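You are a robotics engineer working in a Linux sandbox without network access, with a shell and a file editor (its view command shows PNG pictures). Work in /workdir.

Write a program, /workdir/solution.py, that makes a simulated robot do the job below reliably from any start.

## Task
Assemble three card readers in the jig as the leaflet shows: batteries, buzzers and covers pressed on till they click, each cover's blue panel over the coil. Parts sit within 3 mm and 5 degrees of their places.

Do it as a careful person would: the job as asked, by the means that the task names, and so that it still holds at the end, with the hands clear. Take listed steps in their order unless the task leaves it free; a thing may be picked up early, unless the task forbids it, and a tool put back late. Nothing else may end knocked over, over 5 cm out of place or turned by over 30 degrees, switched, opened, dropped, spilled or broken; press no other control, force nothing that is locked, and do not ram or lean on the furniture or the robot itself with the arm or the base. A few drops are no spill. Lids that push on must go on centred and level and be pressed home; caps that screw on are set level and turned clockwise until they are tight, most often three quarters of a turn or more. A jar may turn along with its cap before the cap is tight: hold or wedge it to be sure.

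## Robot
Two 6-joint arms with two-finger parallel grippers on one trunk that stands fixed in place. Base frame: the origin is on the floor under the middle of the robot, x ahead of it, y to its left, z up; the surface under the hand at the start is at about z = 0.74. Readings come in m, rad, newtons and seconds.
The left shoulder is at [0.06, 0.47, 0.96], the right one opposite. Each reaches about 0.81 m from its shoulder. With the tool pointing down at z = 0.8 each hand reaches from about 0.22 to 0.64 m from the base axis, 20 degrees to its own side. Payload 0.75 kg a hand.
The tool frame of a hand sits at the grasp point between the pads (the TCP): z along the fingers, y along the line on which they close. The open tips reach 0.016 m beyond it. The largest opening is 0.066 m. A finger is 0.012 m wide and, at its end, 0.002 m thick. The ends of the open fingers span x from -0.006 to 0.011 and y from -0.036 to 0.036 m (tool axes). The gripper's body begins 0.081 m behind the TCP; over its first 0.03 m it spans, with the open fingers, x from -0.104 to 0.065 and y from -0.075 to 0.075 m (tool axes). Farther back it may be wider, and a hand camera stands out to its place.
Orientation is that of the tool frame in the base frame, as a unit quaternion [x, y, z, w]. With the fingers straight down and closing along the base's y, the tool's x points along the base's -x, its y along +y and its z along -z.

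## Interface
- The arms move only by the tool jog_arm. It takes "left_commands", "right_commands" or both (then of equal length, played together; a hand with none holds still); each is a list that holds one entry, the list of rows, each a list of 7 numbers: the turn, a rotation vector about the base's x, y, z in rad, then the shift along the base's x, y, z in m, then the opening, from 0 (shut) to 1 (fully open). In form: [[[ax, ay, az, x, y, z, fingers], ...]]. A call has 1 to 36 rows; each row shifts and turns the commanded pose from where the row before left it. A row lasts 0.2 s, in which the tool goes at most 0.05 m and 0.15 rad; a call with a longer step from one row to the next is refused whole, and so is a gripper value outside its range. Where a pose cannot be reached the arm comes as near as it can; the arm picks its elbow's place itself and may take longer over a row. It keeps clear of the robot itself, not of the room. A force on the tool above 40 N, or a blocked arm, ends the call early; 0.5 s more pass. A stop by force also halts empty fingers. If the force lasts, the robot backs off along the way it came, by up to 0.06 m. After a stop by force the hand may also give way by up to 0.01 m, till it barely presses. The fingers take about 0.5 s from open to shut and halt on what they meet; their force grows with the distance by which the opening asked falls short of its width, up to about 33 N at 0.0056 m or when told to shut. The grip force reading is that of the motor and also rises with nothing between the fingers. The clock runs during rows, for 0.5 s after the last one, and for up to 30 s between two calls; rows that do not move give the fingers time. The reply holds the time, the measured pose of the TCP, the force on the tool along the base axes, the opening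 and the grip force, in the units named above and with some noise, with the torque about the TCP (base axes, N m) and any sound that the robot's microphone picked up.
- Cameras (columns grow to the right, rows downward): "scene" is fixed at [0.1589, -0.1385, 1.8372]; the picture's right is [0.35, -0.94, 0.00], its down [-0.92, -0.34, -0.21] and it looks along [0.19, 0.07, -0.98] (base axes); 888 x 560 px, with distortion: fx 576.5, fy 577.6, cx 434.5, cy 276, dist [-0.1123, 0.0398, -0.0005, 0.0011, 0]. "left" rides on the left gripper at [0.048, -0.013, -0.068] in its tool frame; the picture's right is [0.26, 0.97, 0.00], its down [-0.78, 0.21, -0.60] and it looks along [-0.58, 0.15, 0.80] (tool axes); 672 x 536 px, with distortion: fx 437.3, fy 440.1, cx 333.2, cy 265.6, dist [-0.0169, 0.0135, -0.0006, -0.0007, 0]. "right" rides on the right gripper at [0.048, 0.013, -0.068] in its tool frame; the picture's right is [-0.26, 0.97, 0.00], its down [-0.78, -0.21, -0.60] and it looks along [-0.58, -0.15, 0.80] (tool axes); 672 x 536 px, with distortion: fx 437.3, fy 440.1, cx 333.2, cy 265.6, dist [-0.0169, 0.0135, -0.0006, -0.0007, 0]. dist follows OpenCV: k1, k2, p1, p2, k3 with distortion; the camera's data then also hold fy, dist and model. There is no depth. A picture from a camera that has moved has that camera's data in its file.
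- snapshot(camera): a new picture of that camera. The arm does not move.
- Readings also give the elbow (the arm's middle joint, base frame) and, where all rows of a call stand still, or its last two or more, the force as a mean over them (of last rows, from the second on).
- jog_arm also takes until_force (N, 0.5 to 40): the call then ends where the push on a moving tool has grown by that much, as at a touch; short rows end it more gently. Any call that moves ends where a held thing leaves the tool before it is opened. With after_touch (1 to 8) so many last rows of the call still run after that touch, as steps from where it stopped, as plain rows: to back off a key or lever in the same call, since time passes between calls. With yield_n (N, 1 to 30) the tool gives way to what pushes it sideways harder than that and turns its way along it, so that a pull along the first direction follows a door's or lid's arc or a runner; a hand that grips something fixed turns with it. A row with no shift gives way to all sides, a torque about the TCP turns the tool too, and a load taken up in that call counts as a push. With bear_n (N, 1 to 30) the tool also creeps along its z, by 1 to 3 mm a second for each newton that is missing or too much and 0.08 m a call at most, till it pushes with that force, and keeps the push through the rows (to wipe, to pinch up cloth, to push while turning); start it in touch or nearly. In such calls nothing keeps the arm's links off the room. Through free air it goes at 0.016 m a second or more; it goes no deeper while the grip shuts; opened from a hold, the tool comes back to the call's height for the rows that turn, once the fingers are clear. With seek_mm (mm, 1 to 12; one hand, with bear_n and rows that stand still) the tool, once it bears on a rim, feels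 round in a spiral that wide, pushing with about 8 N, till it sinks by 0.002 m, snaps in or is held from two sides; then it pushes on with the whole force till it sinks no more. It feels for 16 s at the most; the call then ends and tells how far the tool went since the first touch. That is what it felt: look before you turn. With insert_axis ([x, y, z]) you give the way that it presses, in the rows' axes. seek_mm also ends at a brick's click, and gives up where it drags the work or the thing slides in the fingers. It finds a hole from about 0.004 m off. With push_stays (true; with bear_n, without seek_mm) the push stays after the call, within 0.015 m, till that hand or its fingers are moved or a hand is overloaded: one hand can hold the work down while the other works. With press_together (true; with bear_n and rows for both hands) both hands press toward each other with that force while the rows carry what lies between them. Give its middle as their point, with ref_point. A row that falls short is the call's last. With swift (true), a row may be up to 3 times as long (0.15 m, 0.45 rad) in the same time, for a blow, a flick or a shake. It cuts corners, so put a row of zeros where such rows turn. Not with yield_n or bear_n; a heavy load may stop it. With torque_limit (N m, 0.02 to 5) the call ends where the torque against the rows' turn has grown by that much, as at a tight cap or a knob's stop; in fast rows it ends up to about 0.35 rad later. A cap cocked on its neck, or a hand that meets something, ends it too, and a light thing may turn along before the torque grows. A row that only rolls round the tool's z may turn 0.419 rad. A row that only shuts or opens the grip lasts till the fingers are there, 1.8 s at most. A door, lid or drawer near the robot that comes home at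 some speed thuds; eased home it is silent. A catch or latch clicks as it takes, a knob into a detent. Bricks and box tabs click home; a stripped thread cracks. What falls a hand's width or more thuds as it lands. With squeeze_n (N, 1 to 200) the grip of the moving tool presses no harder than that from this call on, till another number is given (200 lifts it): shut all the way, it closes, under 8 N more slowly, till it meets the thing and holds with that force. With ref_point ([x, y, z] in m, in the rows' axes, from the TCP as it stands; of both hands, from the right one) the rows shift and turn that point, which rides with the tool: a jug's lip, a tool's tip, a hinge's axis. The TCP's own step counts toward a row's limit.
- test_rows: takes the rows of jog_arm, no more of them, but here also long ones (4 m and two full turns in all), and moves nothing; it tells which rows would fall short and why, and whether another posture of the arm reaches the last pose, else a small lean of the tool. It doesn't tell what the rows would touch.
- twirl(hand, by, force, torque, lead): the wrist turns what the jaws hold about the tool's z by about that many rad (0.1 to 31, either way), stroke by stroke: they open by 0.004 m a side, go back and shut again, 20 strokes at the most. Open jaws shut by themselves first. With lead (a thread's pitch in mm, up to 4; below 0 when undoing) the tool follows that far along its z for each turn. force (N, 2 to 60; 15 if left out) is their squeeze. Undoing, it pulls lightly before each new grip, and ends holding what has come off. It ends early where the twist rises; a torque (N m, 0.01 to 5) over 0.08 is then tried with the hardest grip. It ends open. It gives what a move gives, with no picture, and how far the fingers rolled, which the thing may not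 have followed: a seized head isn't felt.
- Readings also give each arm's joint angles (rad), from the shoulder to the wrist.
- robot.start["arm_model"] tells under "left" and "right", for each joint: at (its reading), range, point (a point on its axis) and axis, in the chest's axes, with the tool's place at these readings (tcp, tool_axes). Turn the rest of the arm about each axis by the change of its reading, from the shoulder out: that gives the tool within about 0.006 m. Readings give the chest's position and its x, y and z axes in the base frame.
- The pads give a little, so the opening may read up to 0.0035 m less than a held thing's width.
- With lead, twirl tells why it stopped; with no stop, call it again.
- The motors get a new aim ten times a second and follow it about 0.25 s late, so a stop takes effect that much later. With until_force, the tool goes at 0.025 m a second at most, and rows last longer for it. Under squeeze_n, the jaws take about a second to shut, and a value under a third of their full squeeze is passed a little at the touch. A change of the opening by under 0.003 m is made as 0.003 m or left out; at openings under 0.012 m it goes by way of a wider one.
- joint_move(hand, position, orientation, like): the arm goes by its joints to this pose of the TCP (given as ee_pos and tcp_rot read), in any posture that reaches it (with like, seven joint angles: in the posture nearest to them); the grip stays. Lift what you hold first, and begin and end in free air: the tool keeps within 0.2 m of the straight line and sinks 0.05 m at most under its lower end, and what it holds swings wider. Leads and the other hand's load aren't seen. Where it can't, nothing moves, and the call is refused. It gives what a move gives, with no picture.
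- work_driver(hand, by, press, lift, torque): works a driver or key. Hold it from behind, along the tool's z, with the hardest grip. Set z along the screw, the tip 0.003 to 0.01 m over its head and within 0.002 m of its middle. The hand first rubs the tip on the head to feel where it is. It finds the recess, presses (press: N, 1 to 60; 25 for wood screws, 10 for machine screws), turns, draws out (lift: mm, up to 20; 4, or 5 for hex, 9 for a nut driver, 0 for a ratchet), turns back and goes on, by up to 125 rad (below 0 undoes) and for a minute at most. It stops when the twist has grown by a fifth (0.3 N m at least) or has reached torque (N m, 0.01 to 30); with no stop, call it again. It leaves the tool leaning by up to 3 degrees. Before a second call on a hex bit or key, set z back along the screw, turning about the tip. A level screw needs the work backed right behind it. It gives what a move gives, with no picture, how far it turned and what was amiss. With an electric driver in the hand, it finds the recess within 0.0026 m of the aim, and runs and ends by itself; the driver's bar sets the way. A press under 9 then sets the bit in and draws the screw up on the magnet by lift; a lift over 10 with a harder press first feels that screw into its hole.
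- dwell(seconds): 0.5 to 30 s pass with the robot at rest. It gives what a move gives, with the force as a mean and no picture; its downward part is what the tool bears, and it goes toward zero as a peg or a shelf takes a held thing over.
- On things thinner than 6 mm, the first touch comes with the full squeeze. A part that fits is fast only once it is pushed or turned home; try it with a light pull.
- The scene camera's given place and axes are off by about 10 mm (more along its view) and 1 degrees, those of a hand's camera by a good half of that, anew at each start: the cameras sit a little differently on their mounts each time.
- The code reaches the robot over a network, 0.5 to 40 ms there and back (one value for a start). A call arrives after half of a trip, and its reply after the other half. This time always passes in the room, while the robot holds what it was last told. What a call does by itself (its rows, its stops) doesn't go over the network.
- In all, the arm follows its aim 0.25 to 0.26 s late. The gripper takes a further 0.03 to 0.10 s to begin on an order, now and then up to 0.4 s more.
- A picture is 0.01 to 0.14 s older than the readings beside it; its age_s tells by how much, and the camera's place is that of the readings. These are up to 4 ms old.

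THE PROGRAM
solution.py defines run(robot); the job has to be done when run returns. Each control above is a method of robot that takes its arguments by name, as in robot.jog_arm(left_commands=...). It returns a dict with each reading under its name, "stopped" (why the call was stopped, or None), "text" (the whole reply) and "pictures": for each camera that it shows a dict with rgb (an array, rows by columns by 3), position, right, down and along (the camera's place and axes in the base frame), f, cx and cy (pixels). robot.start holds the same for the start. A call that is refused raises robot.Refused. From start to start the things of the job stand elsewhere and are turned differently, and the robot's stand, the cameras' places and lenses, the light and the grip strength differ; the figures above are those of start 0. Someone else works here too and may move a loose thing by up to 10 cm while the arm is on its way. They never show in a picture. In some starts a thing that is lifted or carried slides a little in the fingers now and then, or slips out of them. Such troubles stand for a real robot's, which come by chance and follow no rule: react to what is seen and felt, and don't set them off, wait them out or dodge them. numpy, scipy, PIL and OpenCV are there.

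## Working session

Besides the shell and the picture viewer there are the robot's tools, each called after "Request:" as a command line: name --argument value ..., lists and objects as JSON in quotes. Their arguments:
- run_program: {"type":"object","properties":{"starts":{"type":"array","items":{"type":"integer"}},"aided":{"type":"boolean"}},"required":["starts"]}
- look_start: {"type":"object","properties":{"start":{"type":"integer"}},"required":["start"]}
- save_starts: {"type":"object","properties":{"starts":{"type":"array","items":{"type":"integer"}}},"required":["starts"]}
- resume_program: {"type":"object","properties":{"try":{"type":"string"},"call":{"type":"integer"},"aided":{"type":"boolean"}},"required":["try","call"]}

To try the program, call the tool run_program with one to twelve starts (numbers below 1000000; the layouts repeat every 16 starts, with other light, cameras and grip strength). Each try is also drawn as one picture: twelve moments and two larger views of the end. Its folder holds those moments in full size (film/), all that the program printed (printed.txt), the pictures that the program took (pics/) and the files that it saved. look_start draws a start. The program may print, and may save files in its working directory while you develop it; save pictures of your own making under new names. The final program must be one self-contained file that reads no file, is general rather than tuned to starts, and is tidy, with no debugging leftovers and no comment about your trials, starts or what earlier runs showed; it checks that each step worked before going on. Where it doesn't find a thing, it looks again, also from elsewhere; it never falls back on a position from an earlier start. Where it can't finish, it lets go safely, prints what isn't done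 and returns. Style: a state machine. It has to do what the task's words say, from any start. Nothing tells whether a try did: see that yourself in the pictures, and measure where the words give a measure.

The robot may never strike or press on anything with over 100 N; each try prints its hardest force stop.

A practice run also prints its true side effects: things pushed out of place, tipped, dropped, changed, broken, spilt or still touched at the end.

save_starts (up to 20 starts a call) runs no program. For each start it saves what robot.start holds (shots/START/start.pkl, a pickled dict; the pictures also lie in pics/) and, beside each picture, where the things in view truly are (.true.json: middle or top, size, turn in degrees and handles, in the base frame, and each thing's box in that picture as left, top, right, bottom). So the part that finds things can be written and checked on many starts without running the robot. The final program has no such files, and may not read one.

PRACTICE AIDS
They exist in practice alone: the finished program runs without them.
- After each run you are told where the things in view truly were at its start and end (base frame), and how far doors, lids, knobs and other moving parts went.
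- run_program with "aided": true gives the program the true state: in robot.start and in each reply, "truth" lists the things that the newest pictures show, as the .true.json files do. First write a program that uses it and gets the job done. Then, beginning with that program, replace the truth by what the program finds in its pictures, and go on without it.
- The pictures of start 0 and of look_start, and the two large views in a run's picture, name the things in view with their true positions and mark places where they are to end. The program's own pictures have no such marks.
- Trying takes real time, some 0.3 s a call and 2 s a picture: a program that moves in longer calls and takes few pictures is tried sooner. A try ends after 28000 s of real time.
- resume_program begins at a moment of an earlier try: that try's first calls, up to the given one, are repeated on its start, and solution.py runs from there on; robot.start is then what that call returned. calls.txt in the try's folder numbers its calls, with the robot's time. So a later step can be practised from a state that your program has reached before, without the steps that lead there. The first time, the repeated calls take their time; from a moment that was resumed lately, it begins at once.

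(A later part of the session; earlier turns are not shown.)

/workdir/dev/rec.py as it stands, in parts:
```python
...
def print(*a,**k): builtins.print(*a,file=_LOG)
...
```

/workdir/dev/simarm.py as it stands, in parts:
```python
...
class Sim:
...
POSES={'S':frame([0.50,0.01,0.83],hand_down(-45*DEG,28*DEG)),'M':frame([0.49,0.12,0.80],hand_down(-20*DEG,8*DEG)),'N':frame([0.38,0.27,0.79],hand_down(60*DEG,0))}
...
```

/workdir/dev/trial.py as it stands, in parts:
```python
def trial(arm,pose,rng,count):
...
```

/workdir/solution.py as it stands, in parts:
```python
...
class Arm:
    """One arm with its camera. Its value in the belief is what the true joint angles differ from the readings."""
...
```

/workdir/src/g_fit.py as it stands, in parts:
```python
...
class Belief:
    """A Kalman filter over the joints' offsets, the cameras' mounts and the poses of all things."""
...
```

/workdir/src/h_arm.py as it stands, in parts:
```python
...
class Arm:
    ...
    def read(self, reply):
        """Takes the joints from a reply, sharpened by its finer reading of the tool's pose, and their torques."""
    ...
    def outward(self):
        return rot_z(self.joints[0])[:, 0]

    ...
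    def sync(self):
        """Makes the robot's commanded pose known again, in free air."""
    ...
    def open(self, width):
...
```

```bash
cd /workdir && cat src/j_plan.py
```

```text
# ---------------------------------------------------------------- planning

HOVER = 35 * MM
STAGING_COST = 6.0

# Where a part is gripped, in mm: (yaw of the hand, width) pairs, places along it, lowest tip, rolls in degrees.
GRIPS = {
    'chassis': (((90, 54), (270, 54)), (0, -20, 20), 2.0, (0, -5, 5)),
    'board': (((90, 42), (270, 42)), (-3, -7, 2), 0.3, (0,)),
    'battery': (((90, 18), (0, 32)), (0,), 7.0, (0, -10, 10)),
    'buzzer': (((0, 16),), (0,), 7.0, (0,)),
    'cover': (((90, 54), (270, 54)), (0, -20, 20), 6.0, (0, -6, 6, -12, 12)),
}
PRESS_POINTS = {'chassis': (0, 10, 11.9), 'board': (0, -4, 4.4), 'battery': (0, 0, 14), 'buzzer': (0, 0, 14),
                'cover': (0, 0, 21)}


def rim_points(outline, z, spacing):
    """Points round a polygon at a height, all in mm, as metres."""
    runs = [np.linspace(a, b, int(norm(b - a) / spacing) + 2)[:-1] for a, b in zip(outline, np.roll(outline, -1, 0))]
    points = np.vstack(runs)
    return np.c_[points, np.full(len(points), z)] * MM


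def finger_points(opening):
    half = np.vstack([rim_points(finger_section(opening / MM, back), 16 - back, 3 + back / 4)
                      for back in (0, 2, 4, 7, 10, 14, 19, 25, 32, 40, 50, 62)])
    return np.vstack([half, half * [1, -1, 1]])


BODY_POINTS = np.vstack([rim_points(rect(-30, 65, -75, 75), -81, 10), rim_points(rect(-102, -30, -25, 25), -95, 10),
                         rim_points(rect(-111, 65, -25, 25), -117, 12), rim_points(rect(-45, 65, -75, 75), -125, 15),
                         rim_points(circle(0, 0, 55, 12), -200, 40)])


def hull_points(shape):
    outline = rect(shape.low[0], shape.high[0], shape.low[1], shape.high[1]) / MM
    return np.vstack([rim_points(outline, z / MM, 8) for z in (shape.low[2], shape.high[2])])


def view_cost(tools):
    """Leaning hands and grazing views are both worse."""
    lean = np.arccos(np.clip(-tools[..., 2, 2], -1, 1))
    slant = np.arccos(np.clip(0.47 * tools[..., 2, 0] - 0.88 * tools[..., 2, 2], -1, 1))
    return (lean / (35 * DEG)) ** 2 + (np.maximum(slant - 45 * DEG, 0) / (18 * DEG)) ** 2


class Grasp:
    """The tool's pose in a part's frame as the fingers close, and once the part has settled between them."""

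    def __init__(self, yaw, pitch, roll, width, along, lowest):
        def placed(rotation):
            pose = frame(rotation=rotation)
            tips = carry(pose, finger_points(width))[:, 2].min()
            return frame(np.r_[[0, along] - carry(pose, TIP - 2 * MM * UP)[:2], lowest - tips], rotation)

        self.pose, self.held, self.width = placed(hand_down(yaw, pitch, roll)), placed(hand_down(yaw, pitch)), width
        self.cost = view_cost(self.held) + (roll / (5 * DEG)) ** 2 + (along / 0.016) ** 2 + 0.3 * (width < 0.02)


def grasps_of(kind):
    sides, places, lowest, rolls = GRIPS[kind]
    return [Grasp(yaw * DEG, pitch * DEG, roll * DEG, width * MM, along * MM, lowest * MM)
            for yaw, width in sides for pitch in range(-40, 51, 5) for roll in rolls for along in places]


def lookouts_of(arm):
    """Poses high over the near half of the bench."""
    poses = [frame([x, y * arm.side, z], hand_down(yaw * DEG, pitch * DEG))
             for x in (0.22, 0.29, 0.36, 0.43) for y in np.arange(0.06, 0.6, 0.1)
             for z, pitch in ((1.0, -24), (0.95, -12), (0.95, 0), (0.95, 12)) for yaw in (-60, 0, 60)]
    return [pose for pose in poses if arm.reaches(pose, -0.1) and carry(pose, BODY_POINTS)[:, 0].max() < 0.55]


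class Move:
    """One pick and place: to a seat or, with none, to a spot on the bench."""

    def __init__(self, cost, arm, part, grasp, turn, seat=None, spot=None):
        self.cost, self.arm, self.part, self.grasp, self.turn = cost, arm, part, grasp, turn
        self.seat, self.spot = seat, spot

    @property
    def tool(self):
        return self.part.pose @ self.turn @ self.grasp.pose


class Planner:
    def __init__(self, world):
        self.world = world
        self.grasps = {kind: grasps_of(kind) for kind in GRIPS}
        self.turns = {kind: np.array([frame(rotation=rot_z(2 * np.pi * k / count)) for k in range(count)])
                      for kind, count in SYMMETRY.items()}
        self.fingers = {}
        self.lookouts = [(arm, pose) for arm in world.arms for pose in lookouts_of(arm)]

    def gap(self, points, skip=()):
        """The least distance of some points from the known things, up to 2 cm."""
        gap, low, high = 0.02, points.min(0), points.max(0)
        for thing in self.world.things:
            if thing not in skip and not isinstance(thing.parent, Arm):
                pose = thing.pose
                middle = carry(pose, thing.shape.middle)
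                margin = 0.006 + min(thing.doubt, 0.03) if thing.kind == 'leaflet' else 0
                if norm(middle - np.clip(middle, low, high)) < thing.shape.radius + 0.02 + margin:
                    gap = min(gap, thing.shape.distance(carry(inv(pose), points), 0.02 + margin) - margin)
        return gap

    def finger_gap(self, tool, opening, skip=()):
        key = round(opening / MM)
        if key not in self.fingers:
            self.fingers[key] = finger_points(key * MM)
        return self.gap(carry(tool, self.fingers[key]), skip)

    def body_gap(self, tool, skip=()):
        points = carry(tool, BODY_POINTS)
        return min(self.gap(points, skip), points[:, 2].min() - TABLE_Z)

    def opening(self, tool, width, skip):
        """The widest useful opening at which the hand fits round a part on the bench, or None."""
        if self.body_gap(tool, skip) > 6 * MM:
            for spare in (12, 8, 5):
                opening = min(width + spare * MM, WIDEST)
                if self.finger_gap(tool, opening, skip) > 1.5 * MM:
                    return opening
        return None

    def fits_seat(self, tool, width, skip, margin=0.4 * MM):
        return self.body_gap(tool, skip) > 3.6 * MM + margin and all(
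            self.finger_gap(tool, width + spare, skip) > margin for spare in (0, 4 * MM))

    def release_opening(self, arm, width):
        """How far the fingers can open from the part that they hold."""
        openings = [min(width + spare * MM, WIDEST) for spare in (12, 8, 6)]
        return next((opening for opening in openings if self.finger_gap(arm.pose, opening) > MM), width + 4 * MM)

    @staticmethod
    def strain(arm, tools):
        """How near the arm is to its limits at these poses; infinite where it cannot work."""
        joints, above = arm.solve(tools), tools.copy()
        above[..., 2, 3] += HOVER
        excess = [0.9 - joints[..., 2], np.abs(joints[..., 5]) - 2.6, 0.6 - joints[..., 4], joints[..., 4] - 1.9]
        return np.where(arm.reaches(tools) & arm.reaches(above), ((np.maximum(excess, 0) / 0.25) ** 2).sum(0), np.inf)

    def options(self, arm, kind, pose, held, fits):
        """For each grasp the cost and the best of the part's like turns, with the part at this pose."""
        grasps, turns = self.grasps[kind], self.turns[kind]
        tools = pose @ turns[:, None] @ np.array([grasp.held if held else grasp.pose for grasp in grasps])
        strains = self.strain(arm, tools)
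        costs, best = np.full(len(grasps), np.inf), np.zeros(len(grasps), int)
        for g in np.flatnonzero(np.isfinite(strains).any(0)):
            for t in np.argsort(strains[:, g]):
                if np.isfinite(strains[t, g]) and fits(tools[t, g], grasps[g].width):
                    costs[g], best[g] = strains[t, g], t
                    break
        return costs, best

    def spots(self, part):
        """Poses for a part on the bench as [place, yaw], how cramped each is, and where each small part is in the way."""
        world = self.world
        free = world.bare.astype(np.uint8)
        movable = [thing for thing in world.things if thing.loose and thing.kind in ('battery', 'buzzer')] + [part]
        for thing in sorted(world.things, key=lambda thing: thing not in movable):
            covered = fill_shape(np.zeros_like(free), thing.shape, thing.pose,
                                 lambda points: (points[:, :2] - AREA_LOW) / MAP_CELL)
            if thing not in movable:
                free[covered > 0] = 0
            elif thing.pose[2, 3] < TABLE_Z + 2 * MM:
                free[cv2.dilate(covered, np.ones((5, 5), np.uint8)) > 0] = 1
        room = cv2.distanceTransform(np.pad(free, 1), cv2.DIST_L2, 5)[1:-1, 1:-1] * MAP_CELL
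        half = part.shape.high[:2]
        places = world.cells[::2, ::2][room[::2, ::2] > half[0] + 0.01]
        poses = np.array([frame([0, 0, TABLE_Z], rot_z(yaw)) for yaw in np.arange(24) * 15 * DEG])
        poses = np.repeat(poses[None], len(places), 0)
        poses[..., :2, 3] = places[:, None]
        outline = rim_points(rect(*np.outer(half / MM, [-1, 1]).ravel()), 0, 12)
        points = poses[..., None, :2, 3] + outline[:, :2] @ poses[..., :2, :2].swapaxes(-1, -2)
        cells = np.clip(np.round((points - AREA_LOW) / MAP_CELL).astype(int), 0, np.array(room.shape[::-1]) - 1)
        room, blocked = room[cells[..., 1], cells[..., 0]].min(-1), {}
        for thing in movable:
            if thing is not part:
                local = ((thing.middle[:2] - poses[..., :2, 3])[..., None, :] @ poses[..., :2, :2])[..., 0, :]
                gap = norm(np.maximum(np.abs(local) - half, 0)) - norm(thing.shape.high[:2])
                blocked[thing] = gap < 0.008
                room = np.where(blocked[thing], room, np.minimum(room, gap + 0.006))
        return poses, np.where(room > 0.011, (np.maximum(0.028 - room, 0) / 0.012) ** 2, np.inf), blocked

    def via_spots(self, kind, poses, usable, ends):
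        """The cheapest grasp between each spot and one end of a journey: its cost, arm and number."""
        grasps, count = self.grasps[kind], SYMMETRY[kind]
        best = np.full(usable.shape + (3,), np.inf)
        for a, (arm, costs) in enumerate(zip(self.world.arms, ends)):
            near = usable & (norm(poses[..., :3, 3] - arm.kinematics.shoulder) < 0.8)
            leans = {}
            for g in np.argsort(costs)[:np.isfinite(costs).sum()]:
                leans.setdefault(tuple(np.round(grasps[g].held[:3, :3].ravel(), 3)), g)
            for g in leans.values():
                cost = np.full(usable.shape, np.inf)
                cost[near] = costs[g] + self.strain(arm, poses[near] @ grasps[g].held)
                cost = np.tile(cost.reshape(len(cost), count, -1).min(1), count)
                better = cost < best[..., 0]
                best[better] = np.c_[cost[better], np.tile([a, g], (better.sum(), 1))]
        return best

    def picks(self, part):
        return [self.options(arm, part.kind, part.pose, False, lambda tool, width: self.opening(tool, width, [part]))
                for arm in self.world.arms]

    def next_move(self, parts, seats):
        """The cheapest way to bring one of these parts to one of these seats, or nearer to it."""
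        kind, arms = parts[0].kind, self.world.arms
        grasps, turns = self.grasps[kind], self.turns[kind]
        own = np.array([grasp.cost for grasp in grasps])
        picks = {part: self.picks(part) for part in parts}
        drops = {seat: [self.options(arm, kind, seat.pose, True, lambda *hand: self.fits_seat(*hand, parts))[0] + own
                        for arm in arms] for seat in seats}
        moves = []
        for part in parts:
            for seat in seats:
                for arm, (costs, best), drop in zip(arms, picks[part], drops[seat]):
                    g = np.argmin(costs + drop)
                    moves.append(Move(costs[g] + drop[g] + 2 * part.failures, arm, part, grasps[g], turns[best[g]], seat))
        if min(move.cost for move in moves) > STAGING_COST:
            for part in parts:
                moves += self.to_bench(part, picks[part], np.min(list(drops.values()), 0))
        if min(move.cost for move in moves) == np.inf:
            for part in parts:
                moves += self.to_bench(part, picks[part], liking=self.liking_for_the_middle)
        move = min(moves, key=lambda move: move.cost)
        return move if np.isfinite(move.cost) else None

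    def liking_for_the_middle(self, part, places):
        distances = norm(places - [0.33, 0])
        return np.where(distances < norm(part.middle[:2] - [0.33, 0]) - 0.05, 10 * distances, np.inf)

    def to_bench(self, part, picks, drops=None, liking=None):
        """A move to a spot from which one of `drops` follows, or to one that is liked; a list of one move or none.

        If a small part lies on the best spot, the move is the one that puts that part aside."""
        kind, arms, grasps = part.kind, self.world.arms, self.grasps[part.kind]
        poses, total, blocked = self.spots(part)
        total += sum(blocked.values()) * (1e3 if liking else STAGING_COST) + STAGING_COST + 2 * part.failures
        if liking:
            total += liking(part, poses[..., :2, 3])
        if not (total < 1e3).any():
            return []
        own = np.array([grasp.cost for grasp in grasps])
        legs = [self.via_spots(kind, poses, total < 1e3, [costs + 0.6 * own for costs, _ in picks])]
        if drops is not None:
            legs.append(self.via_spots(kind, poses, np.isfinite(legs[0][..., 0]), drops))
        total += sum(leg[..., 0] for leg in legs)
        for index in zip(*np.unravel_index(np.argsort(total, axis=None)[:600], total.shape)):
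            if total[index] > 1e3:
                break
            spot, blockers = poses[index], [thing for thing, mask in blocked.items() if mask[index]]
            hands = [leg[index][1:].astype(int) for leg in legs]
            if any(self.best_tool(arms[a], kind, spot, grasps[g].held,
                                  lambda tool: self.opening(tool, grasps[g].width, [part] + blockers)) is None
                   for a, g in hands):
                continue
            if not blockers:
                a, g = hands[0]
                return [Move(total[index], arms[a], part, grasps[g], self.turns[kind][picks[a][1][g]], spot=spot)]
            moves = self.to_bench(blockers[0], self.picks(blockers[0]), liking=lambda thing, places: np.where(
                norm(places - spot[:2, 3]) > 0.13, 8 * norm(places - thing.middle[:2]), np.inf))
            for move in moves:
                move.cost = total[index]
            return moves
        return []

    def best_tool(self, arm, kind, pose, hold, fits):
        """The tool's best pose, among a part's like turns, for the part at a pose with the tool at `hold` in it."""
        tools = pose @ self.turns[kind] @ hold
        strains = self.strain(arm, tools) + 0.02 * norm(arm.solve(tools) - arm.joints)
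        return next((tools[k] for k in np.argsort(strains) if np.isfinite(strains[k]) and fits(tools[k])), None)

    def seat_tool(self, arm, seat, hold, width, skip=()):
        """The tool's pose that brings a part to its seat, a little tilted if need be."""
        for tilt in (0, 2, -2, 4, -4):
            tilted = hold @ frame(TIP) @ frame(rotation=rot_y(tilt * DEG)) @ frame(-TIP)
            tool = self.best_tool(arm, seat.kind, seat.pose, tilted,
                                  lambda tool: self.fits_seat(tool, width, skip, -0.5 * MM))
            if tool is not None:
                return tool
        return None

    def spot_for(self, arm, width):
        """A spot on the bench where an arm can put down what it holds."""
        part = arm.held
        poses, costs, blocked = self.spots(part)
        tools = poses @ inv(part.value)
        costs += self.strain(arm, tools) + 5 * norm(poses[..., :2, 3] - part.middle[:2]) + 1e3 * sum(blocked.values())
        for index in zip(*np.unravel_index(np.argsort(costs, axis=None)[:600], costs.shape)):
            if costs[index] < 1e3 and self.opening(tools[index], width, [part]):
                return poses[index]
        return None

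    def press_tool(self, arm, part):
        """The tool's pose with the shut fingertips on a part, leaning along the arm, and the point that touches."""
        top = carry(part.pose, np.array(PRESS_POINTS[part.kind]) * MM)
        way, tips = top - arm.kinematics.shoulder, rim_points(rect(-1.5, 8.5, -1.6, 1.6), 16, 1)
        options = []
        for pitch in np.arange(0, 61, 5) * DEG:
            for twist in np.arange(-150, 151, 30) * DEG:
                rotation = hand_down(np.arctan2(way[1], way[0]), pitch) @ rot_z(twist)
                heights = tips @ rotation[2]
                point = tips[heights < heights.min() + 0.3 * MM].mean(0)
                tool = frame(top - rotation @ point, rotation)
                cost = self.strain(arm, tool) + (pitch / (25 * DEG)) ** 2 + 0.3 * abs(twist - arm.joints[5])
                options.append((cost, tool, point))
        for cost, tool, point in sorted(options, key=lambda option: option[0]):
            if np.isfinite(cost) and self.body_gap(tool) > 8 * MM and self.finger_gap(tool, 0, [part]) > 2 * MM:
                return tool, point
        return None, None

    def lookout(self):
        """An arm and a pose, not used before, from which much shows of what is least known of the bench."""
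        world, windows = self.world, {}
        rays = np.dstack([*np.meshgrid(np.arange(-20, 21) / 25, np.arange(-16, 17) / 25), np.ones((33, 41))])
        for arm in world.arms:
            owners = first_hits([(fingers_shape(WIDEST), inv(arm.camera.value))], rays.reshape(-1, 3))[3]
            window = (owners.reshape(33, 41) < 0) & (np.abs(rays) < [0.75, 0.59, 2]).all(-1)
            windows[arm] = cv2.erode(window.astype(np.uint8), np.ones((3, 3), np.uint8))
        weights = (world.unseen * world.within(*world.bench()))[::4, ::4]
        points = np.dstack([world.cells[::4, ::4], np.full(weights.shape, TABLE_Z)])

        def gain(arm, pose):
            camera = pose @ arm.camera.value
            seen = carry(inv(camera), points)
            cells = np.clip(np.round(25 * seen[..., :2] / np.maximum(seen[..., 2:], 0.01)) + [20, 16], 0, [40, 32])
            shown = windows[arm][cells[..., 1].astype(int), cells[..., 0].astype(int)]
            return (weights * shown * world.clarity(camera[:3, 3], 4)).sum() * (0.6 if arm.parked else 1)

        return self.lookouts.pop(int(np.argmax([gain(*lookout) for lookout in self.lookouts])))

    def route(self, arm, goal):
        """Joint angles through which an arm reaches a pose, well clear of everything."""
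        load = carry(arm.held.value, hull_points(arm.held.shape)) if arm.held else np.zeros((0, 3))
        hand = np.vstack([BODY_POINTS, finger_points(max(arm.width, arm.grip * WIDEST))[::3], load])

        def clearance(joints):
            points = carry(arm.tool(joints), hand)
            return min(self.gap(points), points[:, 2].min() - TABLE_Z - 0.02)

        def drawn_in(pose, height, back):
            inward = unit(np.r_[arm.kinematics.shoulder[:2] - pose[:2, 3], 0])
            return shifted(pose, back * inward + max(height - pose[2, 3], 0) * UP)

        start, end = arm.pose, arm.solve(goal)
        needed, routes = min(0.016, clearance(arm.joints), clearance(end)) - 0.002, []
        for rise, back in ((None, 0), (0, 0), (0.025, 0), (0.05, 0.02), (0.07, 0.08), (0.1, 0.16)):
            height = min(max(start[2, 3], goal[2, 3]), 0.85) + (rise or 0)
            vias = [] if rise is None else [drawn_in(pose, height, back) for pose in (start, goal)]
            knots = [arm.joints] + [np.clip(arm.solve(via), JOINT_LOW, JOINT_HIGH) for via in vias] + [end]
            path = np.vstack([np.linspace(a, b, int(np.abs(b - a).max() / 0.06) + 3) for a, b in zip(knots, knots[1:])])
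            routes.append((min(map(clearance, path)), knots[1:]))
            if routes[-1][0] >= needed:
                break
        return max(routes, key=lambda route: route[0])[1]
```

```bash
cd /workdir && cat src/i_world.py src/a_geo.py src/c_parts.py
```

```text
# ------------------------------------------------------------------- world

AREA_LOW, AREA_HIGH = np.array([0.17, -0.76]), np.array([0.78, 0.76])
MAP_CELL = 5 * MM
FOAM_HEIGHT = 11 * MM
SYMMETRY = {'jig': 1, 'chassis': 1, 'board': 1, 'battery': 2, 'buzzer': 24, 'cover': 1}
SEARCH_YAWS = {'jig': np.arange(-110, -69, 4) * DEG, 'battery': np.arange(0, 180, 12) * DEG, 'buzzer': [0.0]}
LYING = spread_of((40, 40, 0.3), (0.2, 0.2, 30))
NUDGED = spread_of((5, 5, 0.1), (0.1, 0.1, 6))
STEADY = spread_of(0.5, 0.5)
GRIPPED = spread_of((1, 0.4, 1), (1, 2, 1))
SLIPPED = spread_of((3, 0.4, 3), (1, 5, 1))


def between_fingers(hold, spread):
    """The covariance, in a held part's own frame, of a spread given at the fingertips in the tool's axes."""
    rates = adjoint(inv(hold) @ frame(TIP))
    return rates @ variance(spread) @ rates.T


class World:
    """What the robot knows: its arms, the things that it has seen, and where the bench is bare."""

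    def __init__(self, robot):
        self.robot, self.belief = robot, Belief()
        self.arms = [Arm(robot, name, self.belief) for name in ('left', 'right')]
        self.things, self.jig, self.leaflet = [], None, None
        self.cells = np.dstack(np.meshgrid(*(np.arange(a, b, MAP_CELL) for a, b in zip(AREA_LOW, AREA_HIGH))))
        self.bare = np.zeros(self.cells.shape[:2], bool)
        self.unseen = np.ones(self.cells.shape[:2]) * (np.abs(self.cells[..., 0] - 0.47) < 0.27)

    def bench(self):
        """The corners of the area in which the parts lie."""
        middle = self.jig.pose[1, 3] if self.jig else 0
        return np.maximum(AREA_LOW, [0, middle - 0.57]), np.minimum(AREA_HIGH, [1, middle + 0.57])

    def within(self, low, high):
        return ((self.cells > low) & (self.cells < high)).all(-1)

    def clarity(self, eye, stride=1):
        """How likely a part on each cell of the map is to be found from here."""
        distances = np.hypot(norm(self.cells[::stride, ::stride] - eye[:2]), eye[2] - TABLE_Z)
        return np.clip((0.56 - distances) / 0.2, 0, 0.9)

    def loose(self, kind):
        return [thing for thing in self.things if thing.kind == kind and thing.loose]

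    def count(self, kind):
        return sum(thing.kind == kind for thing in self.things)

    def add_jig(self, jig):
        """The leaflet stands somewhere behind the jig."""
        behind = levelled(jig.pose) @ frame([0, 0.165, TABLE_Z - jig.pose[2, 3]])
        self.jig, self.leaflet = jig, Thing(self.belief, 'leaflet', behind, spread_of((35, 14, 0.5), (0.7, 0.2, 3)))
        self.things.append(self.leaflet)

    def forget(self, thing):
        """Drops a thing that is not where it was; the bench round that place is then worth a look."""
        self.unseen[norm(self.cells - thing.middle[:2]) < 0.12] = 4
        self.things.remove(thing)
        self.belief.forget(thing)

    def overlaps(self, kind, pose):
        """Whether a part at this pose would take up much of the room of a thing that is known."""
        shape = SHAPES[kind]
        for thing in self.things:
            if isinstance(thing.parent, Arm) or thing is self.leaflet:
                continue
            between = inv(thing.pose) @ pose
            for a, b, way in ((shape, thing.shape, between), (thing.shape, shape, inv(between))):
                points = carry(way, a.middle + (a.high - a.low) * np.c_[rect(-0.3, 0.3, -0.3, 0.3), np.zeros(4)])
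                inside = (points > b.low - [0, 0, 0.02]) & (points < b.high + [0, 0, 0.005])
                if inside.all(1).any():
                    return True
        return False

    def look(self, arm):
        if arm.still < 2:
            arm.jog([], rest=2 - arm.still)
        return Sight(self, arm, self.robot.snapshot(camera=arm.name)['pictures'][arm.name])


class Sight:
    """One picture of a hand's camera, and what it adds to the belief."""

    def __init__(self, world, arm, picture):
        self.world, self.belief, self.arm, self.view = world, world.belief, arm, View(picture)
        features = colour_features(self.view.rgb)
        arm.bench_colour = bench_colour(features, arm.bench_colour)
        self.view.chances = colour_chances(features, arm.bench_colour)
        self.fingers = fingers_shape(arm.width + (1.5 * MM if arm.held else 0))
        if not arm.calibrated and arm.width > 0.06:
            fit = fit_fingers(self.view, self.fingers, inv(arm.camera.value))
            if fit.quality > 0.6:
                self.belief.fuse([(arm.camera, -adjoint(arm.camera.value))], fit.information, fit.pull,
                                 spread_of(0.25, 0.25))
                arm.calibrated = True
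        self.view.pose = arm.camera.pose
        self.seen = set()

    def in_camera(self, pose):
        return inv(self.arm.camera.pose) @ pose

    def shows(self, thing):
        x, y, z = carry(inv(self.arm.camera.pose), thing.middle)
        reach = 1.3 * thing.shape.radius
        return z + reach > 0.02 and abs(x) < 0.8 * z + reach and abs(y) < 0.63 * z + reach

    def scene(self, thing):
        """The fingers and the things that may hide this one or lie behind it."""
        eye = self.arm.camera.pose[:3, 3]

        def cone(other):
            distance = norm(other.middle - eye)
            return (other.middle - eye) / distance, np.arcsin(min(other.shape.radius / distance, 1))

        way, angle = cone(thing)
        scene = [(self.fingers, inv(self.arm.camera.value))]
        for other in self.world.things:
            other_way, other_angle = cone(other)
            if other is not thing and np.arccos(min(way @ other_way, 1)) < angle + other_angle:
                scene.append((other.shape, self.in_camera(other.pose)))
        return scene

    def rates(self, thing):
        pose = thing.pose
        return thing.links(pose) + [(member, -block) for member, block in self.arm.camera.links(pose)]

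    def fit(self, thing, spread=STEADY):
        """Fits a thing's shape where it is believed to be, allowing for this much more than the belief's doubt."""
        prior = self.belief.doubt(self.rates(thing)) + variance(spread) + variance(STEADY)
        return fit_shape(self.view, thing.shape, self.scene(thing), self.in_camera(thing.pose), prior)

    def accept(self, thing, fit):
        floor = SHAPE_ERROR * (15 if thing.kind == 'leaflet' else 1)
        self.belief.fuse(self.rates(thing), fit.information, fit.pull, floor)
        self.view.pose = self.arm.camera.pose
        self.seen.add(thing)

    def colours(self, thing, pose=None):
        return colour_check(self.view, thing.shape, self.scene(thing),
                            self.in_camera(thing.pose) if pose is None else pose)

    def measure(self, thing, spread=None, margin=0.03):
        """Sharpens the belief with a thing that shows where it should or, within `spread`, where it has got to."""
        fit = self.fit(thing)
        if spread is not None and fit and (fit.quality < 0.72 or fit.surprise > 9):
            wider = self.fit(thing, spread)
            if wider.merit > max(fit.merit + margin, 0.55):
                self.belief.loosen(thing, spread)
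                fit = wider
        if fit is None or fit.merit < 0.5 or self.colours(thing, fit.pose)[1] < 0.3:
            return False
        self.accept(thing, fit)
        return True

    def check_hold(self):
        """Measures the held part anew, unless it looks as it did when it was last measured. False if that fails."""
        arm, part = self.arm, self.arm.held
        light = np.log(cv2.GaussianBlur(self.view.rgb.sum(2, dtype=np.float32), (0, 0), 1.5) + 20)
        slopes, slipped = np.dstack(np.gradient(light)), between_fingers(part.value, SLIPPED)
        if arm.hold_picture:
            mask, before = arm.hold_picture
            if unit(before.ravel()) @ unit(slopes[mask].ravel()) > 0.6:
                return True
            self.belief.loosen(part, slipped)
        if not self.measure(part, slipped * (6 if arm.hold_picture else 1), margin=0.1):
            return not arm.hold_picture and self.colours(part)[1] > 0.5
        mask = fill_shape(np.zeros(light.shape, np.uint8), part.shape, self.in_camera(part.pose), self.view.pixels)
        mask = cv2.erode(mask, np.ones((9, 9), np.uint8)) * self.unhidden([]) > 0
        arm.hold_picture = mask, slopes[mask]
        return True

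    def review(self, centre=None, radius=1.0):
        """Measures the things around a place, and forgets the loose ones that are plainly not there."""
        eye = self.arm.camera.pose[:3, 3]
        for thing in sorted(self.world.things, key=lambda t: (t.loose, -t.shape.radius / norm(t.middle - eye))):
            far = centre is not None and norm((thing.middle - centre)[:2]) > radius + min(thing.shape.radius, 0.06)
            if far or thing in self.seen or isinstance(thing.parent, Arm) or not self.shows(thing):
                continue
            if thing.loose:
                self.belief.loosen(thing, 0.04 * NUDGED)
            if self.colours(thing)[0] > (0.03 if thing.kind == 'jig' else 0.2) and not self.measure(thing, NUDGED if thing.loose else None):
                share, agreement = self.colours(thing)
                if thing.loose and share > 0.6 and (agreement < 0.3 or norm(thing.middle - eye) < 0.2):
                    self.world.forget(thing)
        return self

    def unhidden(self, things):
        """A mask of the picture without the fingers and these things."""
        mask = fill_shape(np.zeros(self.view.rgb.shape[:2], np.uint8), self.fingers, inv(self.arm.camera.value),
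                          self.view.pixels)
        for thing in things:
            if self.shows(thing):
                fill_shape(mask, thing.shape, self.in_camera(thing.pose), self.view.pixels)
        return 1 - cv2.dilate(mask, np.ones((7, 7), np.uint8)).astype(np.float32)

    def discover(self, centre=None, radius=0.42):
        """Finds things that are not known yet around a place, and notes where the bench is bare."""
        world = self.world
        centre = self.view.pose[:3, 3] if centre is None else centre
        self.view.clear = self.unhidden([self.arm.held] if self.arm.held else [])
        for kind in ('jig', 'cover', 'chassis', 'board', 'battery', 'buzzer'):
            if kind == 'jig' and world.jig:
                continue
            low, high = np.clip([centre[:2] - radius, centre[:2] + radius], *world.bench())
            rest = frame([0, 0, TABLE_Z + FOAM_HEIGHT * (kind == 'board')])
            yaws = SEARCH_YAWS.get(kind, np.arange(0, 360, 10) * DEG)
            grounds = ('black', 'table') if kind == 'board' else ('table',)
            for _, pose in candidates(self.view, kind, low, high, rest, yaws, grounds, 0.15 if kind == 'jig' else 0.22):
                if not world.overlaps(kind, pose) and not (kind == 'jig' and world.jig):
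                    self.examine(kind, pose)
        plan = Plan(self.view, AREA_LOW, AREA_HIGH, TABLE_Z, MAP_CELL)
        clear = world.clarity(self.view.pose[:3, 3]) * world.within(*world.bench())
        world.bare |= (plan.chance(['table']) > 0) & (clear > 0.3)
        shown = cv2.erode(plan.shown.astype(np.uint8), np.ones((7, 7), np.uint8))
        world.unseen *= 1 - clear * shown * world.within(low, high)
        return self

    def examine(self, kind, pose):
        """Keeps a guess at a thing if the picture's edges bear it out."""
        distance = norm(pose[:3, 3] - self.view.pose[:3, 3])
        lying = LYING + spread_of((0, 0, {'board': 7, 'jig': 1.5}.get(kind, 0)), 0)
        near = np.minimum(lying, spread_of((2 + 10 * distance,) * 2 + (7,), 6) * (1 + (kind == 'jig')))
        trials = []
        for turn in (0, np.pi) if kind in ('chassis', 'board') else (0,):
            thing = Thing(self.belief, kind, pose @ frame(rotation=rot_z(turn)), lying)
            own = np.diag(near ** 2) + self.belief.doubt(self.rates(thing)[1:]) * np.outer(*[[0, 0, 1, 1, 1, 0]] * 2)
            fit = fit_shape(self.view, thing.shape, self.scene(thing), self.in_camera(thing.pose), own + np.diag(STEADY ** 2))
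            if fit and fit.merit > 0.6:
                share, agreement = self.colours(thing, fit.pose)
                if share > 0.4 and agreement > 0.45:
                    trials.append((fit.merit, thing.value, fit))
            self.belief.forget(thing)
        if trials:
            _, pose, fit = max(trials, key=lambda trial: trial[0])
            thing = Thing(self.belief, kind, pose, lying)
            self.accept(thing, fit)
            self.world.things.append(thing)
            if kind == 'jig':
                self.world.add_jig(thing)
                self.measure(self.world.leaflet)
import cv2
import numpy as np
from scipy.spatial.transform import Rotation

MM = 0.001
DEG = np.pi / 180
TABLE_Z = 0.74
UP = np.array([0.0, 0.0, 1.0])


# ---------------------------------------------------------------- geometry

def spin(vector):
    return cv2.Rodrigues(np.array(vector, float))[0]


def rot_x(angle):
    return spin([angle, 0, 0])


def rot_y(angle):
    return spin([0, angle, 0])


def rot_z(angle):
    return spin([0, 0, angle])


def turn_of(matrix):
    return Rotation.from_matrix(matrix[:3, :3]).as_rotvec()


def frame(position=(0, 0, 0), rotation=None):
    pose = np.eye(4)
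    pose[:3, 3] = position
    if rotation is not None:
        pose[:3, :3] = rotation
    return pose


def adjoint(pose):
    """Takes a small step (shift, turn) from the pose's own frame to its parent's."""
    rotation = pose[:3, :3]
    return np.block([[rotation, np.cross(pose[:3, 3], rotation.T).T], [np.zeros((3, 3)), rotation]])


def inv(pose):
    return frame(-pose[:3, :3].T @ pose[:3, 3], pose[:3, :3].T)


def carry(pose, points):
    return np.asarray(points) @ pose[:3, :3].T + pose[:3, 3]


def step(six):
    return frame(six[:3], spin(six[3:]))


def six_of(pose):
    return np.r_[pose[:3, 3], turn_of(pose)]


def pose_error(pose, goal):
    """The shift and the turn, in the parent's axes, that take a pose to a goal."""
    return np.r_[goal[:3, 3] - pose[:3, 3], turn_of(goal[:3, :3] @ pose[:3, :3].T)]


def shifted(pose, shift):
    return frame(pose[:3, 3] + shift, pose[:3, :3])


def levelled(pose):
    return frame(pose[:3, 3], rot_z(yaw_of(pose)))


def spread_of(shift, turn):
    """Six standard deviations from millimetres and degrees, each given as one number or three."""
    return np.r_[np.broadcast_to(shift, 3) * MM, np.broadcast_to(turn, 3) * DEG]


def yaw_of(pose):
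    return np.arctan2(pose[1, 0] - pose[0, 1], pose[0, 0] + pose[1, 1])


def tilt_of(pose):
    return np.arccos(np.clip(pose[2, 2], -1, 1))


def wrap(angle, period=2 * np.pi):
    return (angle + period / 2) % period - period / 2


def norm(vector):
    return np.linalg.norm(vector, axis=-1)


def unit(vector):
    return vector / np.maximum(norm(vector), 1e-12)[..., None]


# Part frames: x to the right, y toward the coil end, z up from the underside; mm.

NEST_PITCH = 90
PAD_TOP = 17


def jig_shape():
    shape = Shape().wall('blue', -135, 135, -75, 75, 0, 12, 1, (1, 1, 1, 1))
    for x in (-NEST_PITCH, 0, NEST_PITCH):
        shape.box('white', x - 20, x + 20, -46, 46, 12, PAD_TOP)
        shape.wall('yellow', x - 5, x + 5, -61.9, -49.9, 12, 23, 2.5, (1.5,) * 4)
        for a in (-1, 1):
            for b in (-1, 1):
                shape.wall('white', x + a * 27.6, x + a * 32.6, b * 40, b * 61.6, 12, 23, 2.8, (1.7,) * 4)
                shape.wall('white', x + a * 14, x + a * 32.6, b * 56.6, b * 61.6, 12, 23, 2.8, (1.7,) * 4)
    return shape.done()


def chassis_shape():
    shape, rim = Shape(), rounded(-27, 27, -56, 56, 4)
    shape.prism('grey', np.vstack([[[-27, -49], [27, -49]], rim[10:]]), 0.3, 8.9)
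    shape.prism('grey', np.vstack([rim[:5], [[-6.1, -56], [-6.1, -49], [-27, -49]]]), 0.3, 8.9)
    shape.prism('grey', np.vstack([rim[5:10], [[27, -49], [6.1, -49], [6.1, -56]]]), 0.3, 8.9)
    shape.box('grey', -15.85, 15.85, -1.85, 45.9, 8.9, 11.9)
    tall, low = (8.9, 18, 1.7, (0.95,) * 4), (8.9, 13.9, 1.5, (0.72,) * 4)
    shape.wall('grey', -24.4, 24.4, 50.65, 53.4, *tall).wall('grey', -24.4, -21.65, 38, 53.4, *tall)
    shape.wall('grey', 11.65, 24.4, 34.65, 53.4, *tall)
    for k in (-1, 1):
        shape.wall('grey', k * 21.65, k * 24.4, -9.4, 2.85, *tall).wall('grey', k * 10.1, k * 24.4, -9.4, -6.65, *tall)
        shape.wall('grey', -12.5 + k * 9.6, -12.5 + k * 11.7, -48.8, -11.4, *low)
        shape.wall('grey', -24.2, -0.8, -30.1 + k * 16.6, -30.1 + k * 18.7, *low)
        shape.wall('grey', k * 12.15, k * 24.4, -53.4, -50.4, 8.9, 14.4, 1.5, (0.9,) * 4)
        shape.mark('gold', rect(-15.5, -9.5, -32.1 + k * 11, -28.1 + k * 11), 8.9)
    shape.prism('grey', circle(12.5, -32.05, 10.85), 8.9, 14.1).mark('shade', circle(12.5, -32.05, 8.4), 14.1)
    return shape.done()


def board_shape():
    def oval(a, b):
        ring = circle(0, 0, 1)
        return np.sign(ring) * np.abs(ring) ** 0.78 * [a, b] + [-4.75, 14.35]

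    shape = Shape()
    for paint, z0, z1 in (('black', 0, 2.6), ('green', 2.6, 4.4)):
        shape.box(paint, -21, 21, -28, 12, z0, z1).box(paint, -21, 11.05, 12, 28, z0, z1)
    shape.prism('black', oval(13.35, 10.25), 4.4, 10.3).mark('pale', oval(10.15, 7.1), 10.3)
    shape.box('black', -12.2, -3.45, -18.4, -9.5, 4.4, 6.2).box('black', 9.5, 16.45, -0.5, 4.5, 4.4, 5.7)
    return shape.box('black', 7.2, 12.9, -20.9, -16.9, 4.4, 5.8).done()


def battery_shape():
    body = rect(-9, 9, -16, 16)
    return Shape().prism('sky', rect(-7.8, 7.8, -14.8, 14.8), 0, 1.45, body).prism('sky', body, 1.45, 14).done()


def buzzer_shape():
    shape = Shape().prism('black', circle(0, 0, 7, 32), 0, 1.5, circle(0, 0, 8, 32))
    return shape.prism('black', circle(0, 0, 8, 32), 1.5, 14).mark('gold', circle(0, 0, 1.7, 12), 14).done()


def cover_shape():
    shape = Shape().prism('white', rounded(-27, 27, -56, 56, 4), 0.2, 21)
    shape.mark('navy', rounded(-21.9, 21.9, 11.35, 51.2, 3.9), 21)
    for y in (-26, -30, -34, -38):
        shape.mark('black', rect(6.05, 19.05, y - 0.6, y + 0.6), 21)
    return shape.done()


def leaflet_shape():
    return Shape().prism('white', rect(-210, 210, -60, -55), 0.5, 295, rect(-210, 210, 19, 24)).done()


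def finger_section(opening, back):
    """The outline of one finger, `back` mm behind its tip, in the tool's frame."""
    return rect(-1.53 - 0.36 * back, 8.5 + 0.2 * back, opening / 2 + 0.1 * back, opening / 2 + 1.67 + 0.43 * back)


def fingers_shape(opening):
    shape = Shape()
    for side in (1, -1):
        tip, middle, root = ((finger_section(opening / MM, back) * [1, side])[::side] for back in (0, 46, 66))
        shape.prism('finger', middle, -30, 16, tip).prism('finger', root, -50, -30, middle, edges=False)
    return shape.done()


SHAPES = {'jig': jig_shape(), 'leaflet': leaflet_shape(), 'chassis': chassis_shape(), 'board': board_shape(),
          'battery': battery_shape(), 'buzzer': buzzer_shape(), 'cover': cover_shape()}
```

```bash
cd /workdir && cat > dev/s1.py <<'EOF'
__name__='x'
exec(open('/workdir/dev/simarm.py').read())
import sys
name=sys.argv[1]
S=Sim(1); arm=Arm(S,'left',Belief()); arm.sync(); rng=np.random.default_rng(2)
old=arm.slide
def slide(sh):
    old(sh); print('   slide',np.round(np.r_[sh[:2]@arm.outward[:2], np.cross(arm.outward,sh)[2], sh[2]]*1e3,1),'slack',np.round(arm.slack*1e3,1),'true',np.round((S.q-S.a-S.lo)*1e3,1),'borne %.1f'%arm.borne, end=' ')
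arm.slide=slide
for k in range(int(sys.argv[2])):
    oe=arm.error
    d=trial(arm,POSES[name],rng,lambda:S.n)
    t=d['trace']
    print('trial',k,d['n'],np.round(arm.joints,2))
    for r in t:
        o=r[7:9]; print(int(r[0]),np.round([r[1:3]@o*1e3,(o[0]*r[2]-o[1]*r[1])*1e3,-r[3]*1e3],1),np.round(r[4:7]*1e3),round(r[9],1))
EOF
python3 dev/s1.py S 2 | sed 's/   slide/\n slide/g' | head -220
```

```text
 slide [ 0.7 -0.7 -5.5] slack [4.5 0.  0.  0.  6.5 3.5] true [5.  0.2 0.1 2.8 6.5 1.5] borne 0.6 
 slide [4.9 0.9 1.5] slack [ 2.5  0.  14.8  1.5  0.   0. ] true [ 3.5  0.4 15.4  3.5 -0.1  0.2] borne -0.0 
 slide [ 0.7  1.4 -1.5] slack [ 0.   0.  14.9  4.5  0.   0. ] true [ 1.   0.2 15.5  4.4  0.  -0. ] borne 0.2 
 slide [-0.   0.7 -2. ] slack [ 0.   0.3 11.7  4.4  5.6  0. ] true [-0.1  0.4 11.2  4.3  6.3 -0. ] borne -0.1 
 slide [ 0.3  0.4 -1. ] slack [ 0.   0.5 11.9  4.5  6.3  0. ] true [ 0.1  0.7 11.   4.3  6.1 -0.1] borne -0.2 
 slide [ 0.4 -2.5 -1. ] slack [ 4.5  0.4 15.   1.5  4.7  3.5] true [ 3.1  0.3 15.3  2.   3.1  3.9] borne -0.5 
 slide [-0.   1.4 -0.5] slack [2.  3.1 8.9 3.3 6.2 0.2] true [1.3 4.6 5.  4.4 6.4 0.6] borne -1.2 
 slide [ 0.4 -0.3  3.5] slack [ 2.6  9.2 15.   2.8  0.   0.7] true [ 3.4  7.1 14.1  2.7  0.1  2.7] borne -2.7 
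 slide [ 0.4 -1.1 -3.5] slack [ 4.5  2.5 14.3  1.3  5.6  2.9] true [ 4.7  0.2 13.3  2.5  5.3  3.9] borne -0.4 
 slide [ 1.1 -0.3 -2. ] slack [ 4.5 33.5  0.   0.1  6.5  3.5] true [ 4.4 33.7  0.2  0.2  6.4  3.7] borne -8.5 
 slide [ 3.5  0.1 -7. ] slack [ 4.3  9.8 15.   1.   6.1  3.3] true [ 4.5 10.1 15.3  0.2  6.5  2.9] borne -2.3 
 slide [ 0.3  1.8 -2. ] slack [ 1.   5.9 14.7  3.4  6.5  0. ] true [ 0.9  5.4 14.1  3.1  6.6  0. ] borne -1.3 
 slide [ 0.  -1.4  0. ] slack [ 3.4  6.6 15.   1.4  6.3  3.3] true [ 4.4  7.  15.3  1.   5.6  4.1] borne -1.7 
 slide [-0.   1.4  0. ] slack [ 1.   5.7 13.9  3.2  5.7  0. ] true [ 1.3  5.8 15.3  3.3  5.7  0.2] borne -1.2 
 slide [ 0.1 -2.1 -0.5] slack [ 4.5  4.4 12.4  0.3  5.2  3.5] true [ 4.9  5.3 12.3  1.   4.7  3.8] borne -1.0 
 slide [-3.6  0.6 -7. ] slack [ 3.4 10.2  0.   0.2  6.5  2.6] true [ 3.2 11.3  0.1  0.   6.3  4.1] borne -2.7 
 slide [ 2.1 -0.6 -3.5] slack [ 4.5  0.6 13.9  0.4  4.   3.5] true [ 4.6  0.3 15.2 -0.1  2.5  4. ] borne -0.2 
 slide [ 0.3  1.1 -1.5] slack [ 2.7  0.  13.2  1.8  6.4  0.9] true [ 3.8  0.3 14.1  2.   6.5  2.3] borne 0.8 
 slide [ 0.  -1.4  0. ] slack [ 4.2  0.9 13.9  0.9  3.5  3.5] true [ 5.   0.2 15.3 -0.1  1.3  3.9] borne -0.2 
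 slide [ 0.3  2.5 -1. ] slack [ 0.   0.6 14.6  4.3  3.5  0. ] true [ 0.5  0.1 14.1  3.9  2.9  0. ] borne -0.2 
 slide [ 0.3  0.4 -2. ] slack [ 0.   0.  14.5  4.5  5.9  0.2] true [ 0.7  0.  15.4  3.   5.6  0.1] borne 0.4 
 slide [ 0.1 -2.1 -0.5] slack [ 4.   0.4 13.5  1.3  5.4  3.5] true [ 3.1  0.2 12.9  2.4  6.3  3.8] borne -0.2 
 slide [ 0.3  2.5 -1. ] slack [0.  1.1 9.9 4.5 6.3 0. ] true [ 0.1  0.3  6.3  4.6  6.6 -0. ] borne -0.5 
 slide [ 0.8 -2.8 -1.5] slack [ 4.1  0.2 15.   0.5  5.3  3.5] true [ 4.9  0.2 15.3  0.1  4.8  4.1] borne -0.2 
 slide [ 0.3  0.4 -2. ] slack [ 3.3  1.8 15.   0.8  5.4  2.6] true [ 4.7  0.3 15.5  0.5  5.2  4.1] borne -0.7 trial 0 27 [-0.81  0.86  1.09  0.02  0.69 -0.05]
0 [ 2.7 -0.7 22.6] [ 2.  1. -3.] 0.7
0 [ 2.7  0.  16.6] [ 1. -1. -1.] 0.6
0 [ 0.4  0.3 13. ] [-4. -4.  0.] -0.0
0 [-0.7  0.6 12.3] [-4. -5.  3.] 0.2
0 [-0.5  0.2 11.2] [-6. -6.  4.] -0.1
1 [-1.1  0.1 11.1] [-6. -6.  3.] -0.2
1 [-2.   0.1  8.2] [-7. -7.  3.] -0.5
1 [-2.3  0.   8.4] [-6. -6.  3.] -1.2
1 [-1.7  0.1  8. ] [-8. -8.  3.] -2.7
1 [-1.7 -0.   7.4] [-8. -9.  2.] -0.4
1 [-1.5 -0.1  7. ] [-9. -9.  2.] -0.5
1 [ 2.3 -0.2 14. ] [ 3. -2. -4.] -8.5
1 [-0.1 -0.3 16.2] [10.  5. -4.] -2.3
1 [-0.7 -0.3 16.3] [11.  8. -2.] -1.3
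1 [-1.1 -0.1 16.8] [12.  9. -2.] -1.7
1 [-1.7 -0.2 17.6] [14. 10. -2.] -1.2
1 [-1.8 -0.1 17.6] [14. 10. -2.] -1.0
1 [-0.6 -0.  11.3] [20. 14. -2.] -2.7
1 [-0.9 -0.1 10.1] [19. 14. -4.] -0.2
1 [-0.8 -0.2  8.1] [18. 13. -4.] 0.8
1 [-1.3  0.3  8.2] [19. 14. -3.] -0.2
1 [-1.2  0.4  7.4] [17. 14. -2.] -0.2
2 [-1.8  0.5  6.1] [17. 14. -1.] 0.4
2 [-2.1  0.4  5.7] [18. 15. -1.] -0.2
2 [-2.8 -0.7  5.9] [21. 18. -2.] -0.5
2 [-3.3 -0.1  2.3] [20. 15. -4.] -0.2
2 [-3.1  0.1  0.3] [18. 13. -3.] -0.7

 slide [ 0.7 -0.7 -4. ] slack [ 4.5  0.1 13.2  0.   6.5  3.5] true [ 4.8  0.3 12.4  0.1  6.6  3.8] borne -0.2 
 slide [ 1.3  2.9 -3.5] slack [ 0.   0.2 15.   3.8  6.2  0. ] true [ 0.8  0.4 15.4  3.3  6.5 -0. ] borne -0.2 
 slide [ 0.7  0.  -2. ] slack [ 0.   0.2 12.2  3.7  6.5  0.6] true [ 1.1  0.2 10.2  2.4  6.5 -0. ] borne -0.1 
 slide [ 0.3  0.4 -1. ] slack [ 0.2  1.6 14.1  4.3  6.5  0. ] true [-0.1  0.2 14.3  3.8  6.5  0.1] borne -0.5 
 slide [ 0.4 -0.3 -2. ] slack [ 0.5  3.  15.   3.8  5.8  1. ] true [ 0.7  0.2 15.3  2.7  5.2  2.6] borne -1.2 
 slide [ 0.1 -1.4 -0.5] slack [ 3.4  1.4 14.1  2.   6.4  3.5] true [ 4.   0.2 15.4  1.2  6.4  3.9] borne 0.2 
 slide [-0.1  1.4  0. ] slack [ 0.8  3.3 12.7  3.3  6.5  0.1] true [ 0.1  2.8 10.5  4.3  6.5 -0.1] borne -1.1 
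 slide [ 0.4 -1.  -0.5] slack [ 2.4  2.2 15.   1.9  3.5  2.6] true [ 3.5  0.2 15.5  0.1  1.7  2.1] borne -0.4 
 slide [ 0.3  1.8 -2. ] slack [ 0.   0.7 12.6  4.2  6.5  0. ] true [ 0.   0.3 10.9  3.3  6.4 -0. ] borne -0.3 
 slide [ 0.5 -3.2 -1. ] slack [ 4.5  1.  15.   0.   5.9  3.5] true [ 5.   0.3 15.5 -0.   5.2  4. ] borne -0.4 
 slide [-0.1  1.4  0. ] slack [ 1.6  0.  12.4  1.8  6.   0. ] true [ 2.2  0.9 13.1  3.2  6.5 -0. ] borne 0.6 
 slide [0.3 1.1 0. ] slack [ 0.   2.8 15.   3.4  5.7  0. ] true [ 1.7  2.4 14.8  3.6  6.5  0. ] borne -1.1 
 slide [ 0.1 -1.4 -0.5] slack [ 2.5  2.7 15.   1.5  4.6  3.5] true [ 1.7  1.1 14.8  4.   4.   1.3] borne -0.8 
 slide [ 4.3 -0.5 -7. ] slack [ 1.6  6.2 14.9  3.6  1.   1.6] true [ 1.9  8.5 15.4  2.7 -0.1  1.9] borne -1.5 
 slide [ 0.4 -1.8 -3. ] slack [ 4.4  0.1 13.3  1.   6.4  3.5] true [ 4.8  1.9 13.4  0.6  6.4  4.2] borne 0.1 
 slide [ 0.3  0.4 -1. ] slack [ 4.   0.  12.8  1.7  6.5  2.4] true [ 4.7  1.9 13.4  0.7  6.5  3.9] borne 0.2 
 slide [ 0.4 -0.3 -1. ] slack [ 4.5  0.  14.7  1.4  6.5  3.2] true [ 3.8  0.2 15.5  1.   6.6  4. ] borne 0.3 
 slide [ 0.3  1.1 -2. ] slack [ 2.3  0.  10.9  2.5  6.5  0.6] true [ 3.1  0.1 10.4  0.3  6.4  2.3] borne 0.7 
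 slide [ 0.7  1.4 -1. ] slack [ 0.   0.3 15.   4.4  5.   0. ] true [ 0.1  0.2 15.5  3.3  3.8  0.3] borne -0.3 
 slide [-4.2 -0.2 -6.5] slack [ 0.2 12.3  0.4  3.3  6.5  3.5] true [ 0.6 11.6  0.1  2.2  6.3  4. ] borne -3.6 
 slide [ 2.1  0.1 -5.5] slack [ 0.4  0.2 14.2  3.3  5.1  3.2] true [ 0.3  0.1 15.3  1.5  4.2  3.9] borne -0.3 
 slide [ 0.4 -0.3 -1.5] slack [ 0.9  0.  14.4  2.6  5.8  3.5] true [ 1.   0.3 15.3  1.6  6.4  1.3] borne 0.0 
 slide [ 0.3  0.4 -1.5] slack [ 0.7  0.  13.5  3.2  6.3  2.7] true [ 0.1  0.3 14.1  1.9  6.7  1.6] borne 0.5 
 slide [ 0.4 -1.  -0.5] slack [ 2.5  0.6 15.   1.5  6.1  3.5] true [ 1.6  0.3 15.3  1.5  6.3  3.8] borne -0.1 trial 1 26 [-0.82  0.85  1.09  0.03  0.71 -0.06]
0 [ 2.5 -0.6 24. ] [ 4.  5. -4.] -0.3
0 [ 1.7  0.4 19.5] [ 6.  5. -6.] -0.2
0 [ 1.   0.3 14.6] [ 2.  3. -3.] -0.2
0 [-0.2  0.4 14.9] [ 6.  7. -2.] -0.1
0 [-0.3 -0.2 12.9] [ 5.  7. -1.] -0.5
0 [-0.7  0.  10.9] [ 4.  6. -1.] -1.2
1 [-1.   0.   9.6] [ 4.  5. -3.] 0.2
1 [-1.3  0.1  9.6] [ 6.  6. -3.] -1.1
1 [-1.6  0.3  9. ] [ 6.  6. -3.] -0.4
1 [-2.3 -1.   9.2] [ 7.  9. -3.] -0.3
1 [-1.6 -0.2  5.9] [ 4.  5. -5.] -0.4
1 [-1.7 -0.   6.2] [ 5.  6. -4.] 0.6
1 [-1.7 -0.2  5.8] [ 4.  7. -2.] -1.1
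1 [-1.8 -0.2  5.8] [ 4.  7. -2.] -0.8
1 [ 3.7  0.  14.7] [-7. -4. -1.] -7.1
1 [ 0.  -0.3 19.8] [ 2.  4. -2.] -1.5
1 [-0.1 -0.  19.6] [ 3.  4. -3.] 0.1
1 [-0.  -0.2 19.7] [ 2.  4. -4.] 0.2
1 [-0.2 -0.2 18. ] [ 2.  3. -3.] 0.3
1 [-1.7  0.1 18.5] [ 7.  8. -3.] 0.7
1 [-2.5  0.  16.6] [5. 8. 0.] -0.3
1 [0.4 0.2 7.5] [ 7.  8. -0.] -3.6
2 [ 0.9 -0.   3.8] [ 3.  5. -1.] -0.3
2 [0.3 0.1 1.7] [ 3.  4. -1.] 0.0
2 [-0.2 -0.2  1. ] [ 4.  6. -1.] 0.5
2 [-0.6 -0.   0. ] [ 4.  6. -1.] -0.1
```

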